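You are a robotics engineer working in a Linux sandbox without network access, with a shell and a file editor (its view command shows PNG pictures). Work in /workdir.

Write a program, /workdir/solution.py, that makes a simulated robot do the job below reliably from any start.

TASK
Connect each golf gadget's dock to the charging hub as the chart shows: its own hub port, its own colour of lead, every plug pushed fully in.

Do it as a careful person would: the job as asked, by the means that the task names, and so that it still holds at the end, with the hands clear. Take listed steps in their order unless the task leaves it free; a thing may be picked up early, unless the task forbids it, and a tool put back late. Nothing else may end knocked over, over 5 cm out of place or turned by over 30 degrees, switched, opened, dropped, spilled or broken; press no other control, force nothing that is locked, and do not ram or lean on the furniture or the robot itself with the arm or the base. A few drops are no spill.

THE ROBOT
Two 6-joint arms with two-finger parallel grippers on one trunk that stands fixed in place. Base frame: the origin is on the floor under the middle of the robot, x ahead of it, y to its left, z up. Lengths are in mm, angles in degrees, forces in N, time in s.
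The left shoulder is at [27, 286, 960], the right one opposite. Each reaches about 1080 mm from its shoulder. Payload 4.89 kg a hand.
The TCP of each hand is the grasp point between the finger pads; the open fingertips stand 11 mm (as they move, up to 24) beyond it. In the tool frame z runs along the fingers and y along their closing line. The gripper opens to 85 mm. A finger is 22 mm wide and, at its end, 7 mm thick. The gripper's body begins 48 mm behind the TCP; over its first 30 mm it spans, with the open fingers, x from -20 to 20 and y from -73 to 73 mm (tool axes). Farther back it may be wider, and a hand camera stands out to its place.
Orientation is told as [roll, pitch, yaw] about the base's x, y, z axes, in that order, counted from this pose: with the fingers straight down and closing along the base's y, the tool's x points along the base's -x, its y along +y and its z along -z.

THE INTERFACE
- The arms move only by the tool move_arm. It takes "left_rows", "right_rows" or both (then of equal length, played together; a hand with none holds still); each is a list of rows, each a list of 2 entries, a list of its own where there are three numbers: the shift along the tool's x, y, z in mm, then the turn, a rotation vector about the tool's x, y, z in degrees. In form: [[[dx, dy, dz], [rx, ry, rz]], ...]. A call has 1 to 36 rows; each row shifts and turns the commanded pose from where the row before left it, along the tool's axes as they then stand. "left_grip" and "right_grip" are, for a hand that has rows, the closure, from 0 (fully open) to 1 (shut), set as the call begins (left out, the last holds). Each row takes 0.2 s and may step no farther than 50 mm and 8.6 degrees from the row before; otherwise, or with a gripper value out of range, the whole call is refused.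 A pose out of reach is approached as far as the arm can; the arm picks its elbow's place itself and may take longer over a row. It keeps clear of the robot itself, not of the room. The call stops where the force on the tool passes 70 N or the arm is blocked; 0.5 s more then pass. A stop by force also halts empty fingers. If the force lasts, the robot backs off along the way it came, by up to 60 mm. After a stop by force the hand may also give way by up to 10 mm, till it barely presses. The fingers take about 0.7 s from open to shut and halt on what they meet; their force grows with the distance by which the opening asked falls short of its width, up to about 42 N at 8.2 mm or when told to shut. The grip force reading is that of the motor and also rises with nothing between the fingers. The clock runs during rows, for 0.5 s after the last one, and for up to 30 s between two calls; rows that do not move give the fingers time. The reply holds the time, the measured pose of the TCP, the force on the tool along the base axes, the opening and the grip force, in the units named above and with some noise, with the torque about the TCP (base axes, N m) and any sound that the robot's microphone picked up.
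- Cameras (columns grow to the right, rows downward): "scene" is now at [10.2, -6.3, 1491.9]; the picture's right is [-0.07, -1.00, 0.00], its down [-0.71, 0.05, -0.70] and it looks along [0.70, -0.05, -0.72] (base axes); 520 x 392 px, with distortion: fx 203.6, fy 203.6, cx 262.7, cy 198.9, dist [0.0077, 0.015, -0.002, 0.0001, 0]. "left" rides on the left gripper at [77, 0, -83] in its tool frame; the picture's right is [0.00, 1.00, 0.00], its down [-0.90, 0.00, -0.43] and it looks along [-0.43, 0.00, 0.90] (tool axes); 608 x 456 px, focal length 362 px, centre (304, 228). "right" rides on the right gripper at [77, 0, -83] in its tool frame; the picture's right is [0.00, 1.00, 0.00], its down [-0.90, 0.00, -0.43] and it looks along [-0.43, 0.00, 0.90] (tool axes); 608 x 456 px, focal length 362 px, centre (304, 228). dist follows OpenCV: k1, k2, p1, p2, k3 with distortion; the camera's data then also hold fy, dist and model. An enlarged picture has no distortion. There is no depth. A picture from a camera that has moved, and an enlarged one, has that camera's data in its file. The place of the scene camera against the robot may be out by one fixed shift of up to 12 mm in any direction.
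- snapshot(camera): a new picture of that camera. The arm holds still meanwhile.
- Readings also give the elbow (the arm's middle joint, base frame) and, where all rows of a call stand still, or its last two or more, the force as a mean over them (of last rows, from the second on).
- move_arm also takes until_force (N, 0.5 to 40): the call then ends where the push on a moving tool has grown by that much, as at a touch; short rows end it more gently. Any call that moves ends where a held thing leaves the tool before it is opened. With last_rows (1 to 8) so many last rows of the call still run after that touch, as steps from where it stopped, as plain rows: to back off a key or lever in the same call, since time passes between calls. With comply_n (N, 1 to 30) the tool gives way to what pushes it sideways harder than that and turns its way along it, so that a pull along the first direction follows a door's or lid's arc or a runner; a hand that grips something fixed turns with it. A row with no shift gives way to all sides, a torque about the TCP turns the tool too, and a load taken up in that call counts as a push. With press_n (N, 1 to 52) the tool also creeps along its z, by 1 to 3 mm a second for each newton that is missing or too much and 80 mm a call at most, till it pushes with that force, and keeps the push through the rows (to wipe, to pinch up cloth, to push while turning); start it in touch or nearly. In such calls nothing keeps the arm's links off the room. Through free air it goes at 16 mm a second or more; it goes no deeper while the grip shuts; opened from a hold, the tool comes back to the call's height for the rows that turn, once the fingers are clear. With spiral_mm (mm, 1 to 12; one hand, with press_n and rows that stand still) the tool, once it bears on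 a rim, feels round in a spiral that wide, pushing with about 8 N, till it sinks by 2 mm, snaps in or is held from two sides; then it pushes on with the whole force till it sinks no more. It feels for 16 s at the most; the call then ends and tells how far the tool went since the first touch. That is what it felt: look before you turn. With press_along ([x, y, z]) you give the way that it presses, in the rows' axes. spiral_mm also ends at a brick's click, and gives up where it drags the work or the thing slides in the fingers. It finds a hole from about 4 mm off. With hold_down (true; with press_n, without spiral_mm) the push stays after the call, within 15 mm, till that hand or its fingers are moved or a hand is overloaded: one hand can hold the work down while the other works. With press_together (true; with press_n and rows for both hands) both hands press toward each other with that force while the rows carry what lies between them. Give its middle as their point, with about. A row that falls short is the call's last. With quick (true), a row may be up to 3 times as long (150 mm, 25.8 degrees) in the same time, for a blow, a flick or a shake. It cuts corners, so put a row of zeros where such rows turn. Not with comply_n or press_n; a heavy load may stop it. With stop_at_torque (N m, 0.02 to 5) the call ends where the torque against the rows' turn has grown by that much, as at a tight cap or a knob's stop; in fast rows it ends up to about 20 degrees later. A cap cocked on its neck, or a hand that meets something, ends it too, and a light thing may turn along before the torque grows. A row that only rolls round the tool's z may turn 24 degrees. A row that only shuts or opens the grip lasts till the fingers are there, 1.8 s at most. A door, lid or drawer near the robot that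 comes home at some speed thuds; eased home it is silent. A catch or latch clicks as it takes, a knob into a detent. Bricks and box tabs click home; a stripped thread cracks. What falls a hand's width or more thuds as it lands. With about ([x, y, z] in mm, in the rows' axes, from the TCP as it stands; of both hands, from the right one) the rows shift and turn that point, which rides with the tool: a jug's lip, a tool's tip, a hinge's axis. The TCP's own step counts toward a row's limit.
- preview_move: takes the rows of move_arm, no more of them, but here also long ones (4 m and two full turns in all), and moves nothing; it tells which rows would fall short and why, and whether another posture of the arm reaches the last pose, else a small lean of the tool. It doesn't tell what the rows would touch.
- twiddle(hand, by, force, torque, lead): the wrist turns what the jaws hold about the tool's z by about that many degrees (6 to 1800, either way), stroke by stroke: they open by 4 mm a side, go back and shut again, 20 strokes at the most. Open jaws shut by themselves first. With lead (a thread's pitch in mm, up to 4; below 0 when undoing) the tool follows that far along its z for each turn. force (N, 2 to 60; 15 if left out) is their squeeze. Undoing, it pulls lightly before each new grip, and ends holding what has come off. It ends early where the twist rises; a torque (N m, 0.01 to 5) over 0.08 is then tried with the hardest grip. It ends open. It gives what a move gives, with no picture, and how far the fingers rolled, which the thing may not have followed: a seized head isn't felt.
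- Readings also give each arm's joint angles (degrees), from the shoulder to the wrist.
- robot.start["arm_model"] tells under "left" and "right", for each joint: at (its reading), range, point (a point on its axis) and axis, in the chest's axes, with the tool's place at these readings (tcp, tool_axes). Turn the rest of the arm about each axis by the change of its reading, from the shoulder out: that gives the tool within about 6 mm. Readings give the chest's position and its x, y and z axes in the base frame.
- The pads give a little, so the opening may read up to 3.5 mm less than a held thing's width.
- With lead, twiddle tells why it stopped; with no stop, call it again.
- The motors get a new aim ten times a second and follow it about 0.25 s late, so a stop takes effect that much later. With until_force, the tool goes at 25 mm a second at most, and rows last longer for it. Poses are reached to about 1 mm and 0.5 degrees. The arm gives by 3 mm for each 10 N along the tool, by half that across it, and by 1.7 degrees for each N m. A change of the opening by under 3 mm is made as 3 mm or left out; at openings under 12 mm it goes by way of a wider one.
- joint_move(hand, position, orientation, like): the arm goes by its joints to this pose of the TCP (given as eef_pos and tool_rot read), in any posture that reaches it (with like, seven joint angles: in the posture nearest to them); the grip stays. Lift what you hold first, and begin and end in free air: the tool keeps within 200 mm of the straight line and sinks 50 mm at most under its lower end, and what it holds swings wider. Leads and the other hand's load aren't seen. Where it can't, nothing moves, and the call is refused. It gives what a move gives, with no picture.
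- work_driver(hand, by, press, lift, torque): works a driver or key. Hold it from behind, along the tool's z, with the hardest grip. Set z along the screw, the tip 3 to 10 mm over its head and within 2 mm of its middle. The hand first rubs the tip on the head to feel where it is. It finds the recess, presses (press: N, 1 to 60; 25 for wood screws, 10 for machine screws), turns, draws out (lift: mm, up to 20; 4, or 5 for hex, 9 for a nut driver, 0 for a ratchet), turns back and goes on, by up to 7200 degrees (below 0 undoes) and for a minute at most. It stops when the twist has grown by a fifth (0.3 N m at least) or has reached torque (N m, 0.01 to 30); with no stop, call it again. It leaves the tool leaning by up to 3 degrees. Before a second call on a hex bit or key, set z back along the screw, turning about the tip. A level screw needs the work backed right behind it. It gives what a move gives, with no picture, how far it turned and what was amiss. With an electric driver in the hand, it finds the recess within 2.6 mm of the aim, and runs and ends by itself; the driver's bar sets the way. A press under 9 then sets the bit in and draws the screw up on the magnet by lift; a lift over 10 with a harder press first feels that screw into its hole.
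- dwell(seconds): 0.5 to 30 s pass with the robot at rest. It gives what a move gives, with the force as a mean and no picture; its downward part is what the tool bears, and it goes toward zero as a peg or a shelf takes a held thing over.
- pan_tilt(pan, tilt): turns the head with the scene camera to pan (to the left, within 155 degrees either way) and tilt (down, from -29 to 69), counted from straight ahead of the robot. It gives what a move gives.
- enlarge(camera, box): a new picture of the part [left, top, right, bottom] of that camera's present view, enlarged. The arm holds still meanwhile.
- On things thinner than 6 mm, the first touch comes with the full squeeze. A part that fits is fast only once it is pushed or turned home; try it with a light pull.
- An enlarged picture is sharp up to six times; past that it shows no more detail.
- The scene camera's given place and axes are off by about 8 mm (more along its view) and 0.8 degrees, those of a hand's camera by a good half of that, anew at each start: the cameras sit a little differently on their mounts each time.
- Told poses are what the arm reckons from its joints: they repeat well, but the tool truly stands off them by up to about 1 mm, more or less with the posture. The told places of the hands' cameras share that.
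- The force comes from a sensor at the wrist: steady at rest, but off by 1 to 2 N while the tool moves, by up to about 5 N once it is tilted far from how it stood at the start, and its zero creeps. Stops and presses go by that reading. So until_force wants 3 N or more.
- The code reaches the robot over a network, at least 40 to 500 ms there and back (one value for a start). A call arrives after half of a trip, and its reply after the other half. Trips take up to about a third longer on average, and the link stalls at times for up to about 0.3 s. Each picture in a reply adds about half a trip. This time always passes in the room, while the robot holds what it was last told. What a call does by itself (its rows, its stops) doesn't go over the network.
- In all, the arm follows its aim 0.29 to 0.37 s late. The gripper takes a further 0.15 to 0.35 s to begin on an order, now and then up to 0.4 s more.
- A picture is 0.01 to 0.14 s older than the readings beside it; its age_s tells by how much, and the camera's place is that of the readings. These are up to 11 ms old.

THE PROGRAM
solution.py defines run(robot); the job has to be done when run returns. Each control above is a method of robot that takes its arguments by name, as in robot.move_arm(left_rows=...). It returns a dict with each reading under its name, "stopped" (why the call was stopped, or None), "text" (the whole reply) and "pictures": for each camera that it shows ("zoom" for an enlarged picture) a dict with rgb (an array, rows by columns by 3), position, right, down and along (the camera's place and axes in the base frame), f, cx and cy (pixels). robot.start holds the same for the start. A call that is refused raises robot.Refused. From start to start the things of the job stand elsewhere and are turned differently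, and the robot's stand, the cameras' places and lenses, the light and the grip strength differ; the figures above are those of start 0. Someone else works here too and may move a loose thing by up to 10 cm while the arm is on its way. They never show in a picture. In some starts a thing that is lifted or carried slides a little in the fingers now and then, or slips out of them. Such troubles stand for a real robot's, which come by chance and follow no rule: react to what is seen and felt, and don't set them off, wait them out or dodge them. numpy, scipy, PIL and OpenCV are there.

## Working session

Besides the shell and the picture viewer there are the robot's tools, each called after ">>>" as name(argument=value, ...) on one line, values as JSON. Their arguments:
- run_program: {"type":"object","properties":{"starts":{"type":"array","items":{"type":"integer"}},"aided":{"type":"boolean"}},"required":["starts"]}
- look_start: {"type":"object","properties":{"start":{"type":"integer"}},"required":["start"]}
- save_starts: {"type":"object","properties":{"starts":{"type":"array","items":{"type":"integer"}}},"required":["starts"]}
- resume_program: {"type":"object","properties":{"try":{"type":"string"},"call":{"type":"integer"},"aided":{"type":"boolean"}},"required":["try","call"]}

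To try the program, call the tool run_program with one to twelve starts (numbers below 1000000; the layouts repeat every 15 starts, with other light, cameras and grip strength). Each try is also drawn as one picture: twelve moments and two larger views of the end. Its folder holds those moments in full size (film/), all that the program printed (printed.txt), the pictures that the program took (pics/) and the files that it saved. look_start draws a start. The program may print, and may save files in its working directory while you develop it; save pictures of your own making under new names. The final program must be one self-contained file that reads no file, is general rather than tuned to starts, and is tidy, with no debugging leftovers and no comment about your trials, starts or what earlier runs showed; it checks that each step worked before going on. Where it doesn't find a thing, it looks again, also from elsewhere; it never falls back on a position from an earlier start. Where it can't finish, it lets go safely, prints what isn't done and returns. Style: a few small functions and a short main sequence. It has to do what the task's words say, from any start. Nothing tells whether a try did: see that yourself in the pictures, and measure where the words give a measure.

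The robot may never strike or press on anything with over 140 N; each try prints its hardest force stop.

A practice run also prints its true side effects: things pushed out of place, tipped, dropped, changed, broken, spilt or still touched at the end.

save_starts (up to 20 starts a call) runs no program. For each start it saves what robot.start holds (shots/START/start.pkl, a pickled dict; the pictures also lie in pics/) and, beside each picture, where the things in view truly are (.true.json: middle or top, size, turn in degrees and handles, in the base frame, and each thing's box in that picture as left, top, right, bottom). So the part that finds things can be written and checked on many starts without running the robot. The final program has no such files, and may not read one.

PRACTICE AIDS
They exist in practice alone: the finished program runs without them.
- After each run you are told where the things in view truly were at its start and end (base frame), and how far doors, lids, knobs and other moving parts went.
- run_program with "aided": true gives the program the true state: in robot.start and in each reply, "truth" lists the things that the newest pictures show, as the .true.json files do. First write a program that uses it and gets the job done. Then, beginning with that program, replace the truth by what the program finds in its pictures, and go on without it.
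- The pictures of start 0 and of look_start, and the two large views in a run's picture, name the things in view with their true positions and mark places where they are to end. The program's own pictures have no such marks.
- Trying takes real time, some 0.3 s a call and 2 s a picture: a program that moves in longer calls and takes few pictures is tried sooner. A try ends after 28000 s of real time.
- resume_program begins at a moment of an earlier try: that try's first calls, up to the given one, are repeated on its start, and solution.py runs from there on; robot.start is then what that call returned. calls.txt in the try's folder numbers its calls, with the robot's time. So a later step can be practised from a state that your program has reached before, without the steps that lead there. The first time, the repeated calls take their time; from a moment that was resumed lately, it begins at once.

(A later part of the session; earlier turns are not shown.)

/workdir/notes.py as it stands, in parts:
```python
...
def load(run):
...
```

View /workdir/v/end0.png

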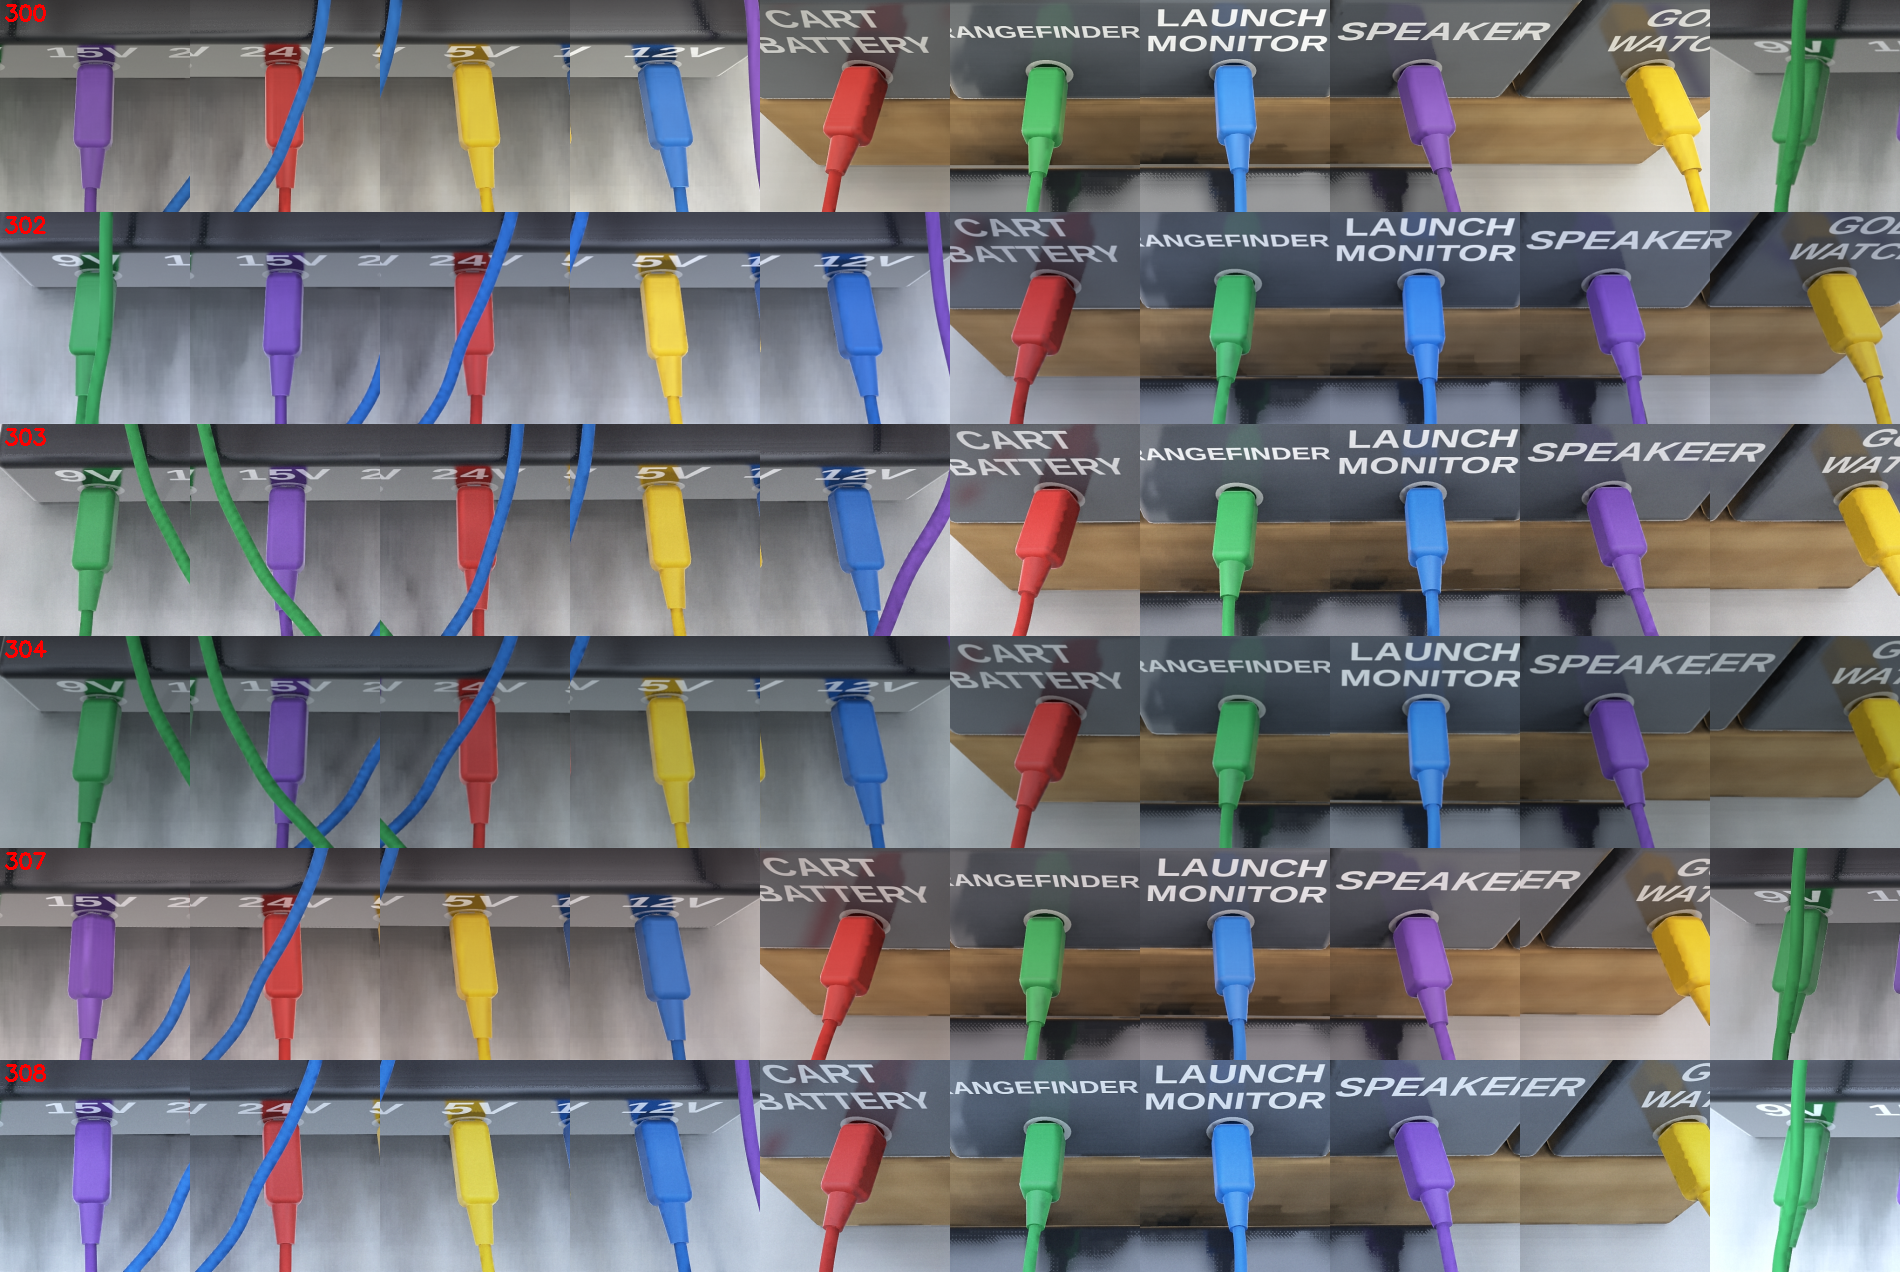

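View /workdir/v/end1.png

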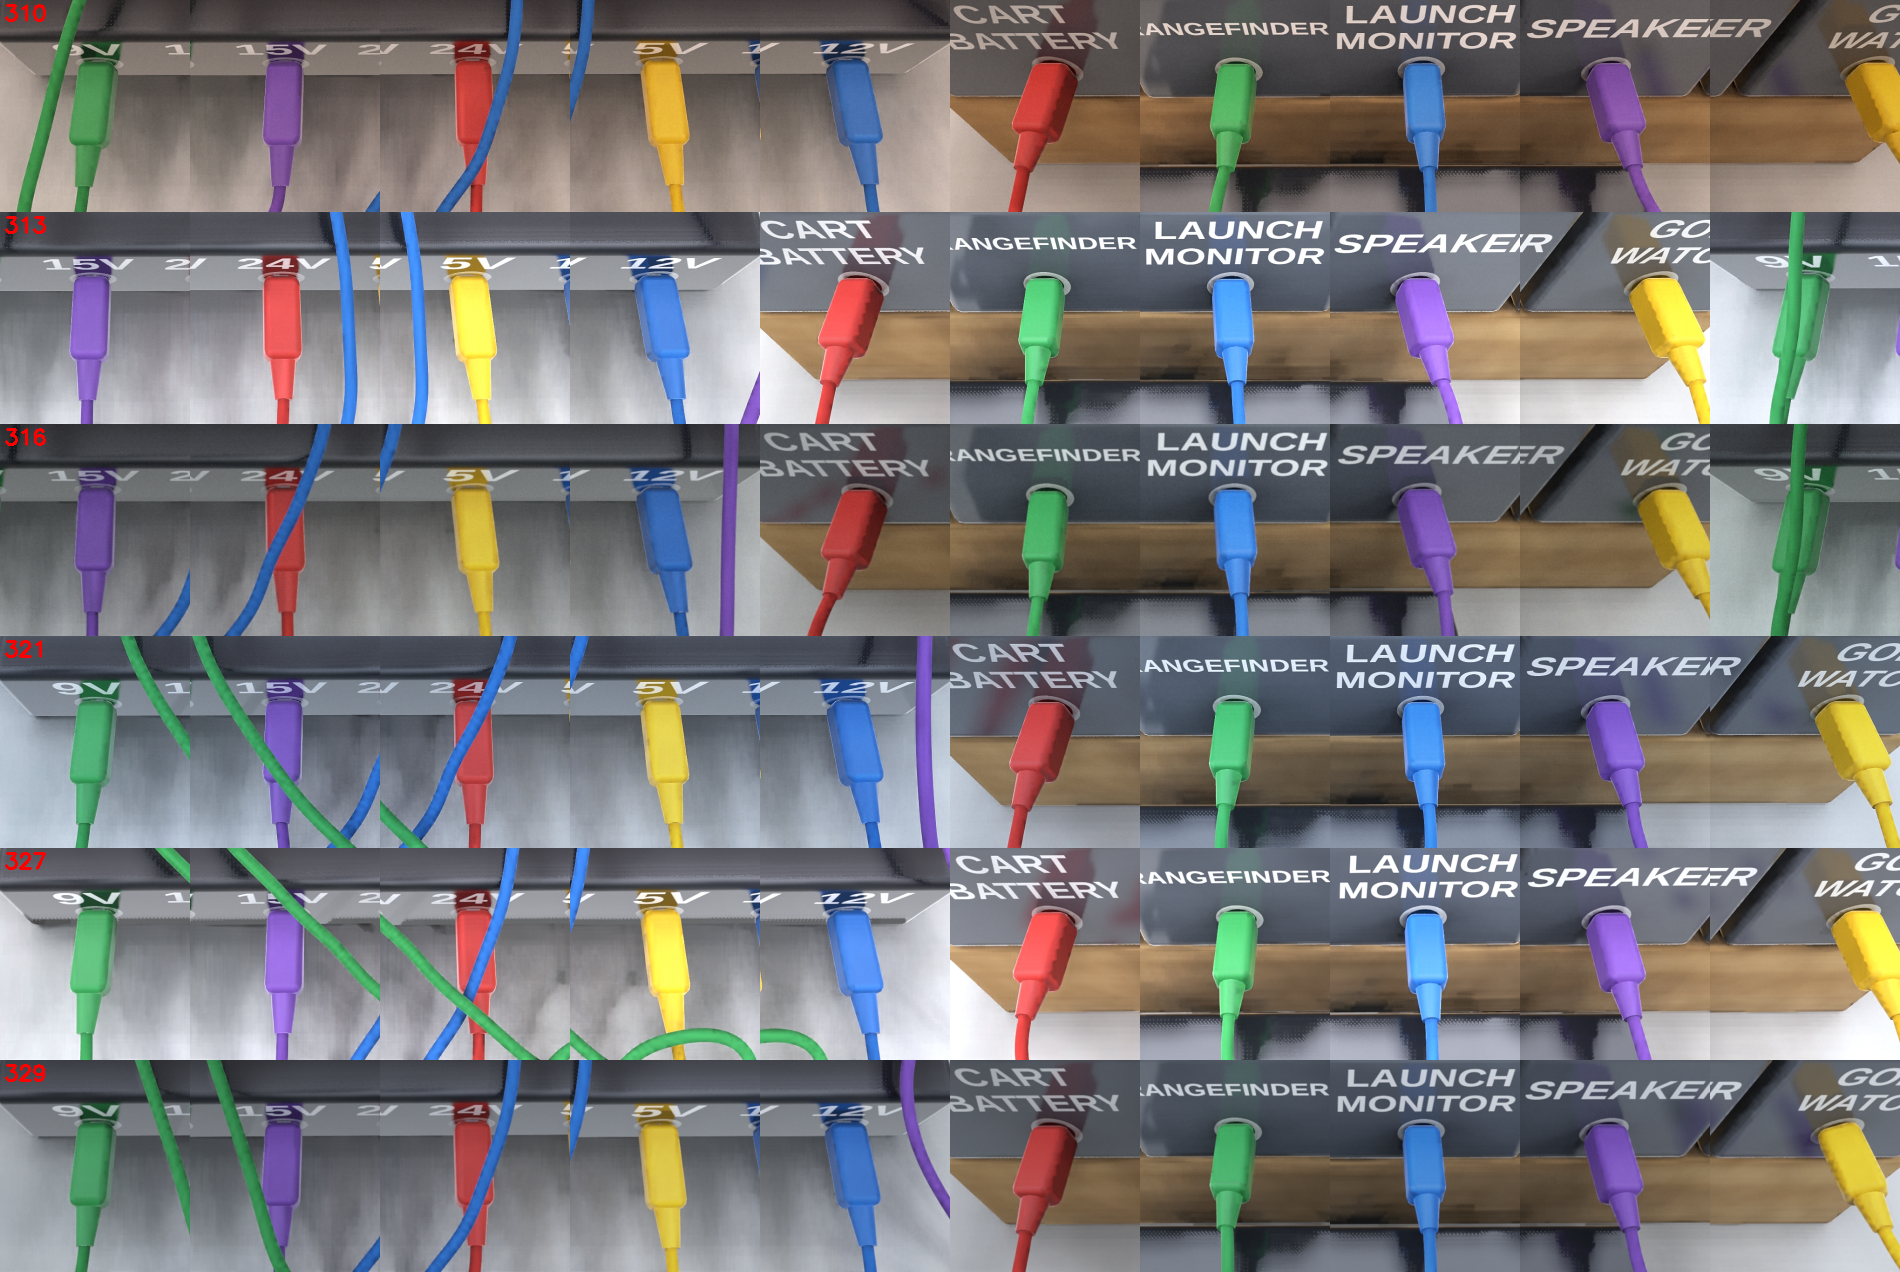

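```bash
cd /workdir && python3 - <<'EOF'
import glob,json,cv2,numpy as np
num=lambda f:int(f.split('/')[-1].split('_')[0])
for r in sorted(glob.glob('runs/026_start*')):
    fs=sorted(glob.glob(r+'/pics/*_right.png'),key=num)[7:]
    pos=[tuple(np.round(json.load(open(f[:-4]+'.json'))['position'][:2],-1)) for f in fs]
    home=max(set(pos),key=pos.count)
    extra=[num(f) for f,p in zip(fs,pos) if np.hypot(*np.subtract(p,home))>30]
    print(r[-3:],'overviews',len(fs),'from other places',extra)
r='runs/026_start329'
fs=sorted(glob.glob(r+'/pics/*_right.png'),key=num)[7:]
print([num(f) for f in fs])
ims=[]
for f in [sorted(glob.glob(r+'/pics/*_left.png'),key=num)[7]]+fs[:19]:
    im=cv2.resize(cv2.imread(f)[::-1,::-1],(380,285),interpolation=cv2.INTER_AREA); cv2.putText(im,str(num(f)),(5,22),0,0.7,(0,0,255),2); ims.append(im)
while len(ims)%5: ims.append(ims[0]*0)
cv2.imwrite('v/ov.png',np.vstack([np.hstack(ims[i:i+5]) for i in range(0,len(ims),5)]))
EOF
cat runs/026_start*/printed.txt | sort | uniq -c; grep -hv "s move_arm$\|s snapshot$\|s enlarge$\|s pan_tilt$" runs/026_start*/calls.txt | cut -d' ' -f4- | sort | uniq -c | sort -rn | head
```

```text
300 overviews 10 from other places []
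302 overviews 10 from other places []
303 overviews 13 from other places []
304 overviews 11 from other places []
307 overviews 11 from other places []
308 overviews 11 from other places []
310 overviews 12 from other places []
313 overviews 13 from other places []
316 overviews 10 from other places []
321 overviews 14 from other places []
327 overviews 13 from other places []
329 overviews 14 from other places []
[59, 86, 121, 151, 176, 202, 235, 264, 294, 320, 349, 374, 456, 485]
     12 All leads are connected.
```

View /workdir/v/ov.png

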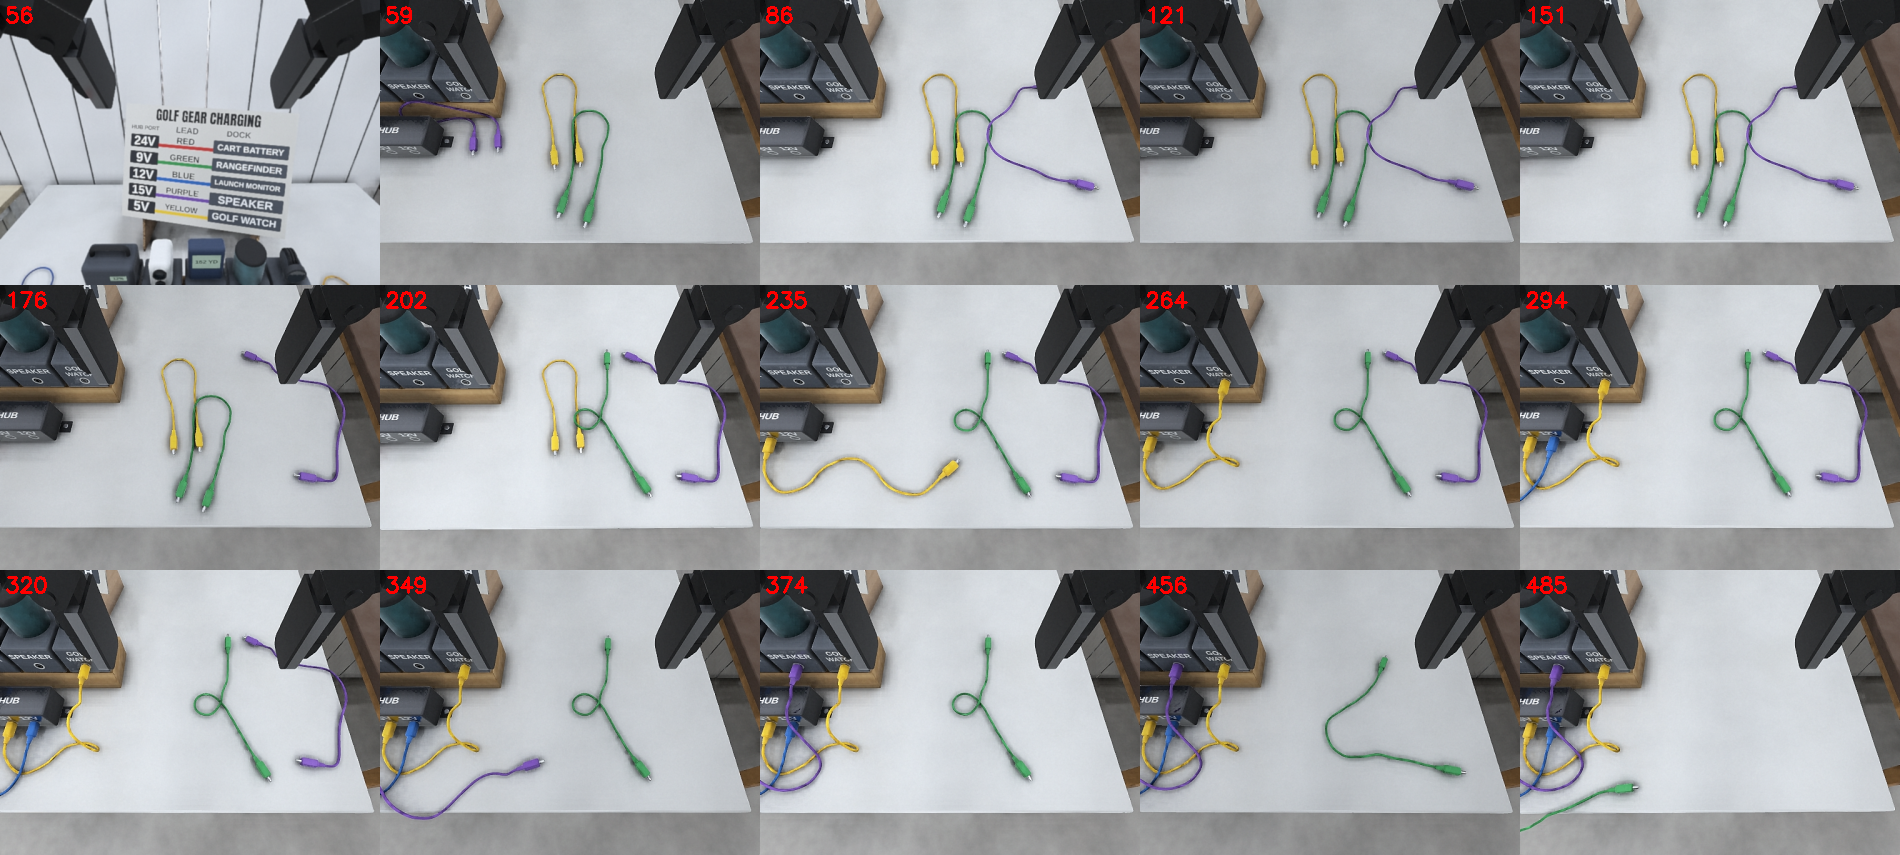

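```bash
cd /workdir && python3 - <<'EOF'
import glob,cv2,numpy as np
num=lambda f:int(f.split('/')[-1].split('_')[0])
fs=[f for f in sorted(glob.glob('runs/026_start329/pics/*_zoom.png'),key=num) if 374<num(f)<485]
print([num(f) for f in fs])
ims=[]
for f in fs[:16]:
    im=cv2.resize(cv2.imread(f)[::-1,::-1],(420,315),interpolation=cv2.INTER_AREA); cv2.putText(im,str(num(f)),(5,22),0,0.7,(0,0,255),2); ims.append(im)
while len(ims)%4: ims.append(ims[0]*0)
cv2.imwrite('v/m1.png',np.vstack([np.hstack(ims[i:i+4]) for i in range(0,len(ims),4)]))
EOF
```

```text
[376, 378, 383, 389, 397, 405, 414, 423, 430, 437, 458, 460, 466, 472, 482]
```

View /workdir/v/m1.png

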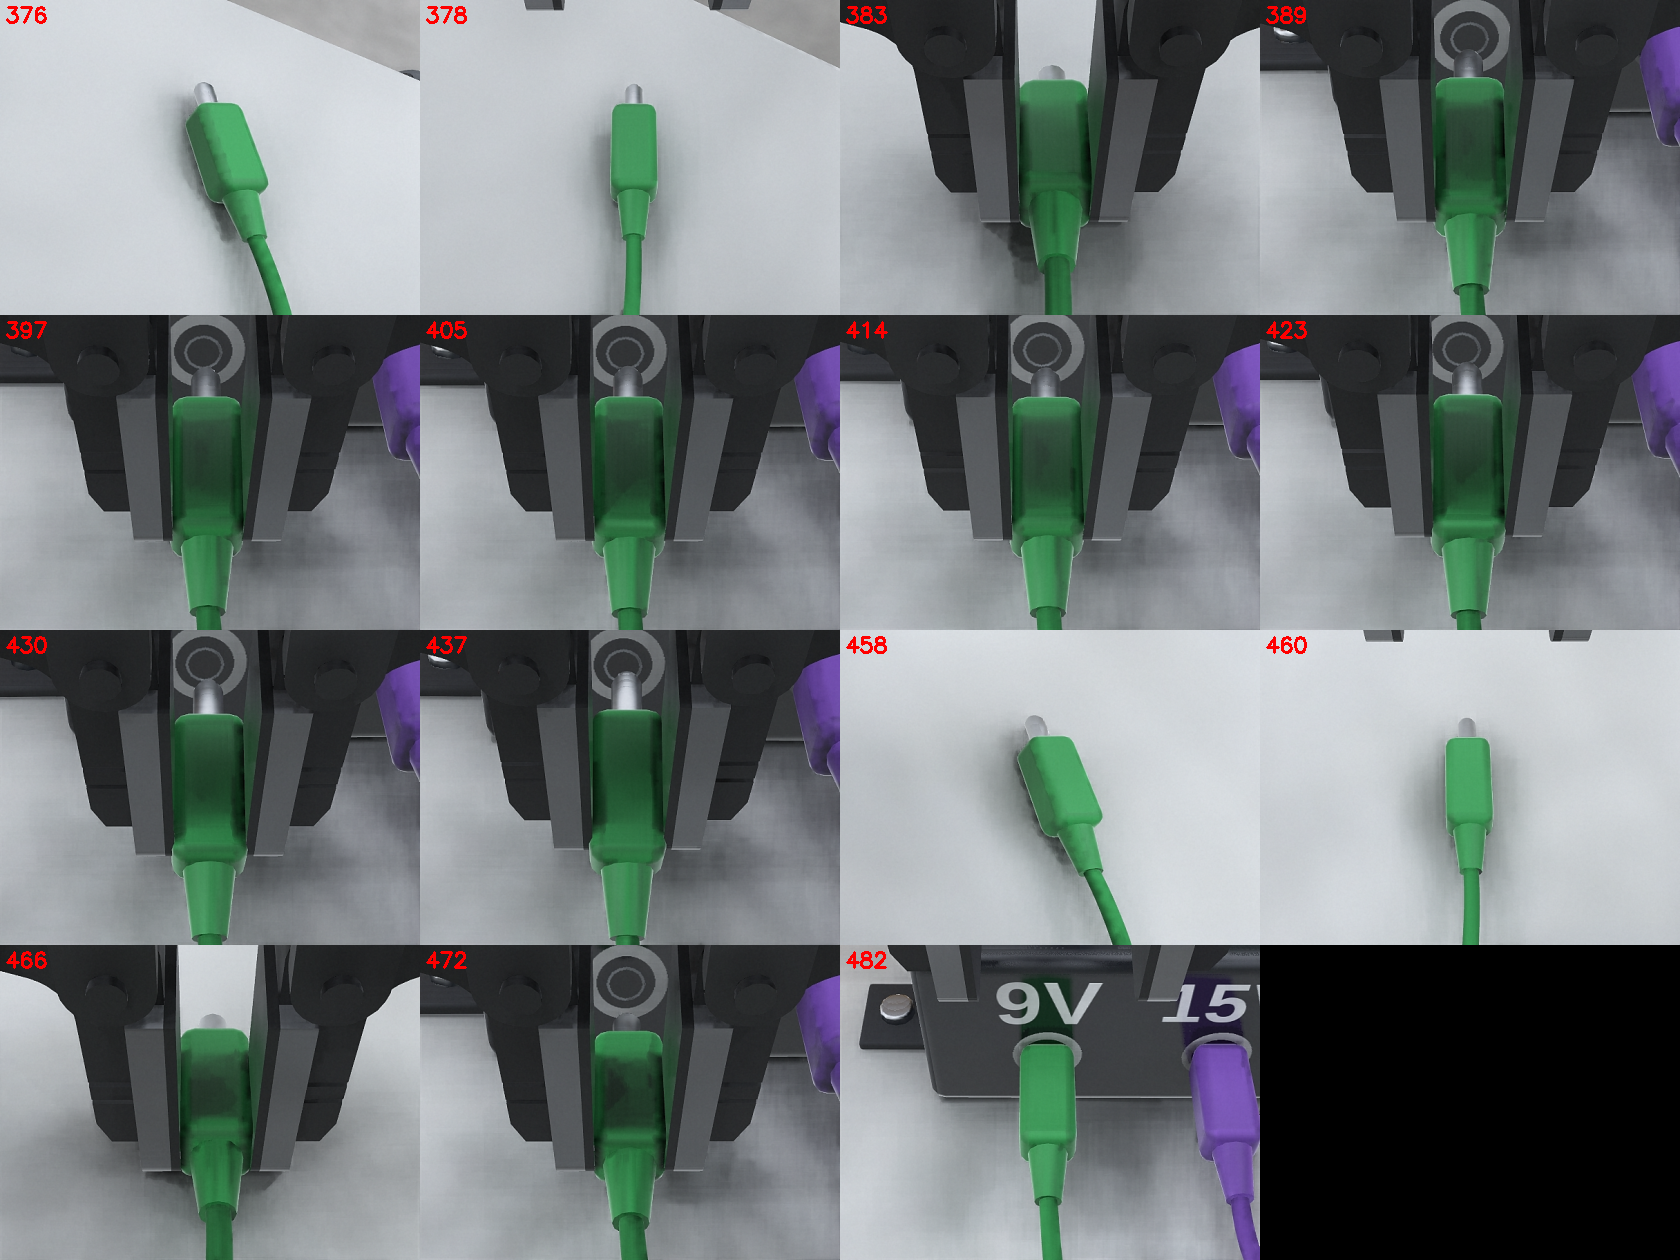

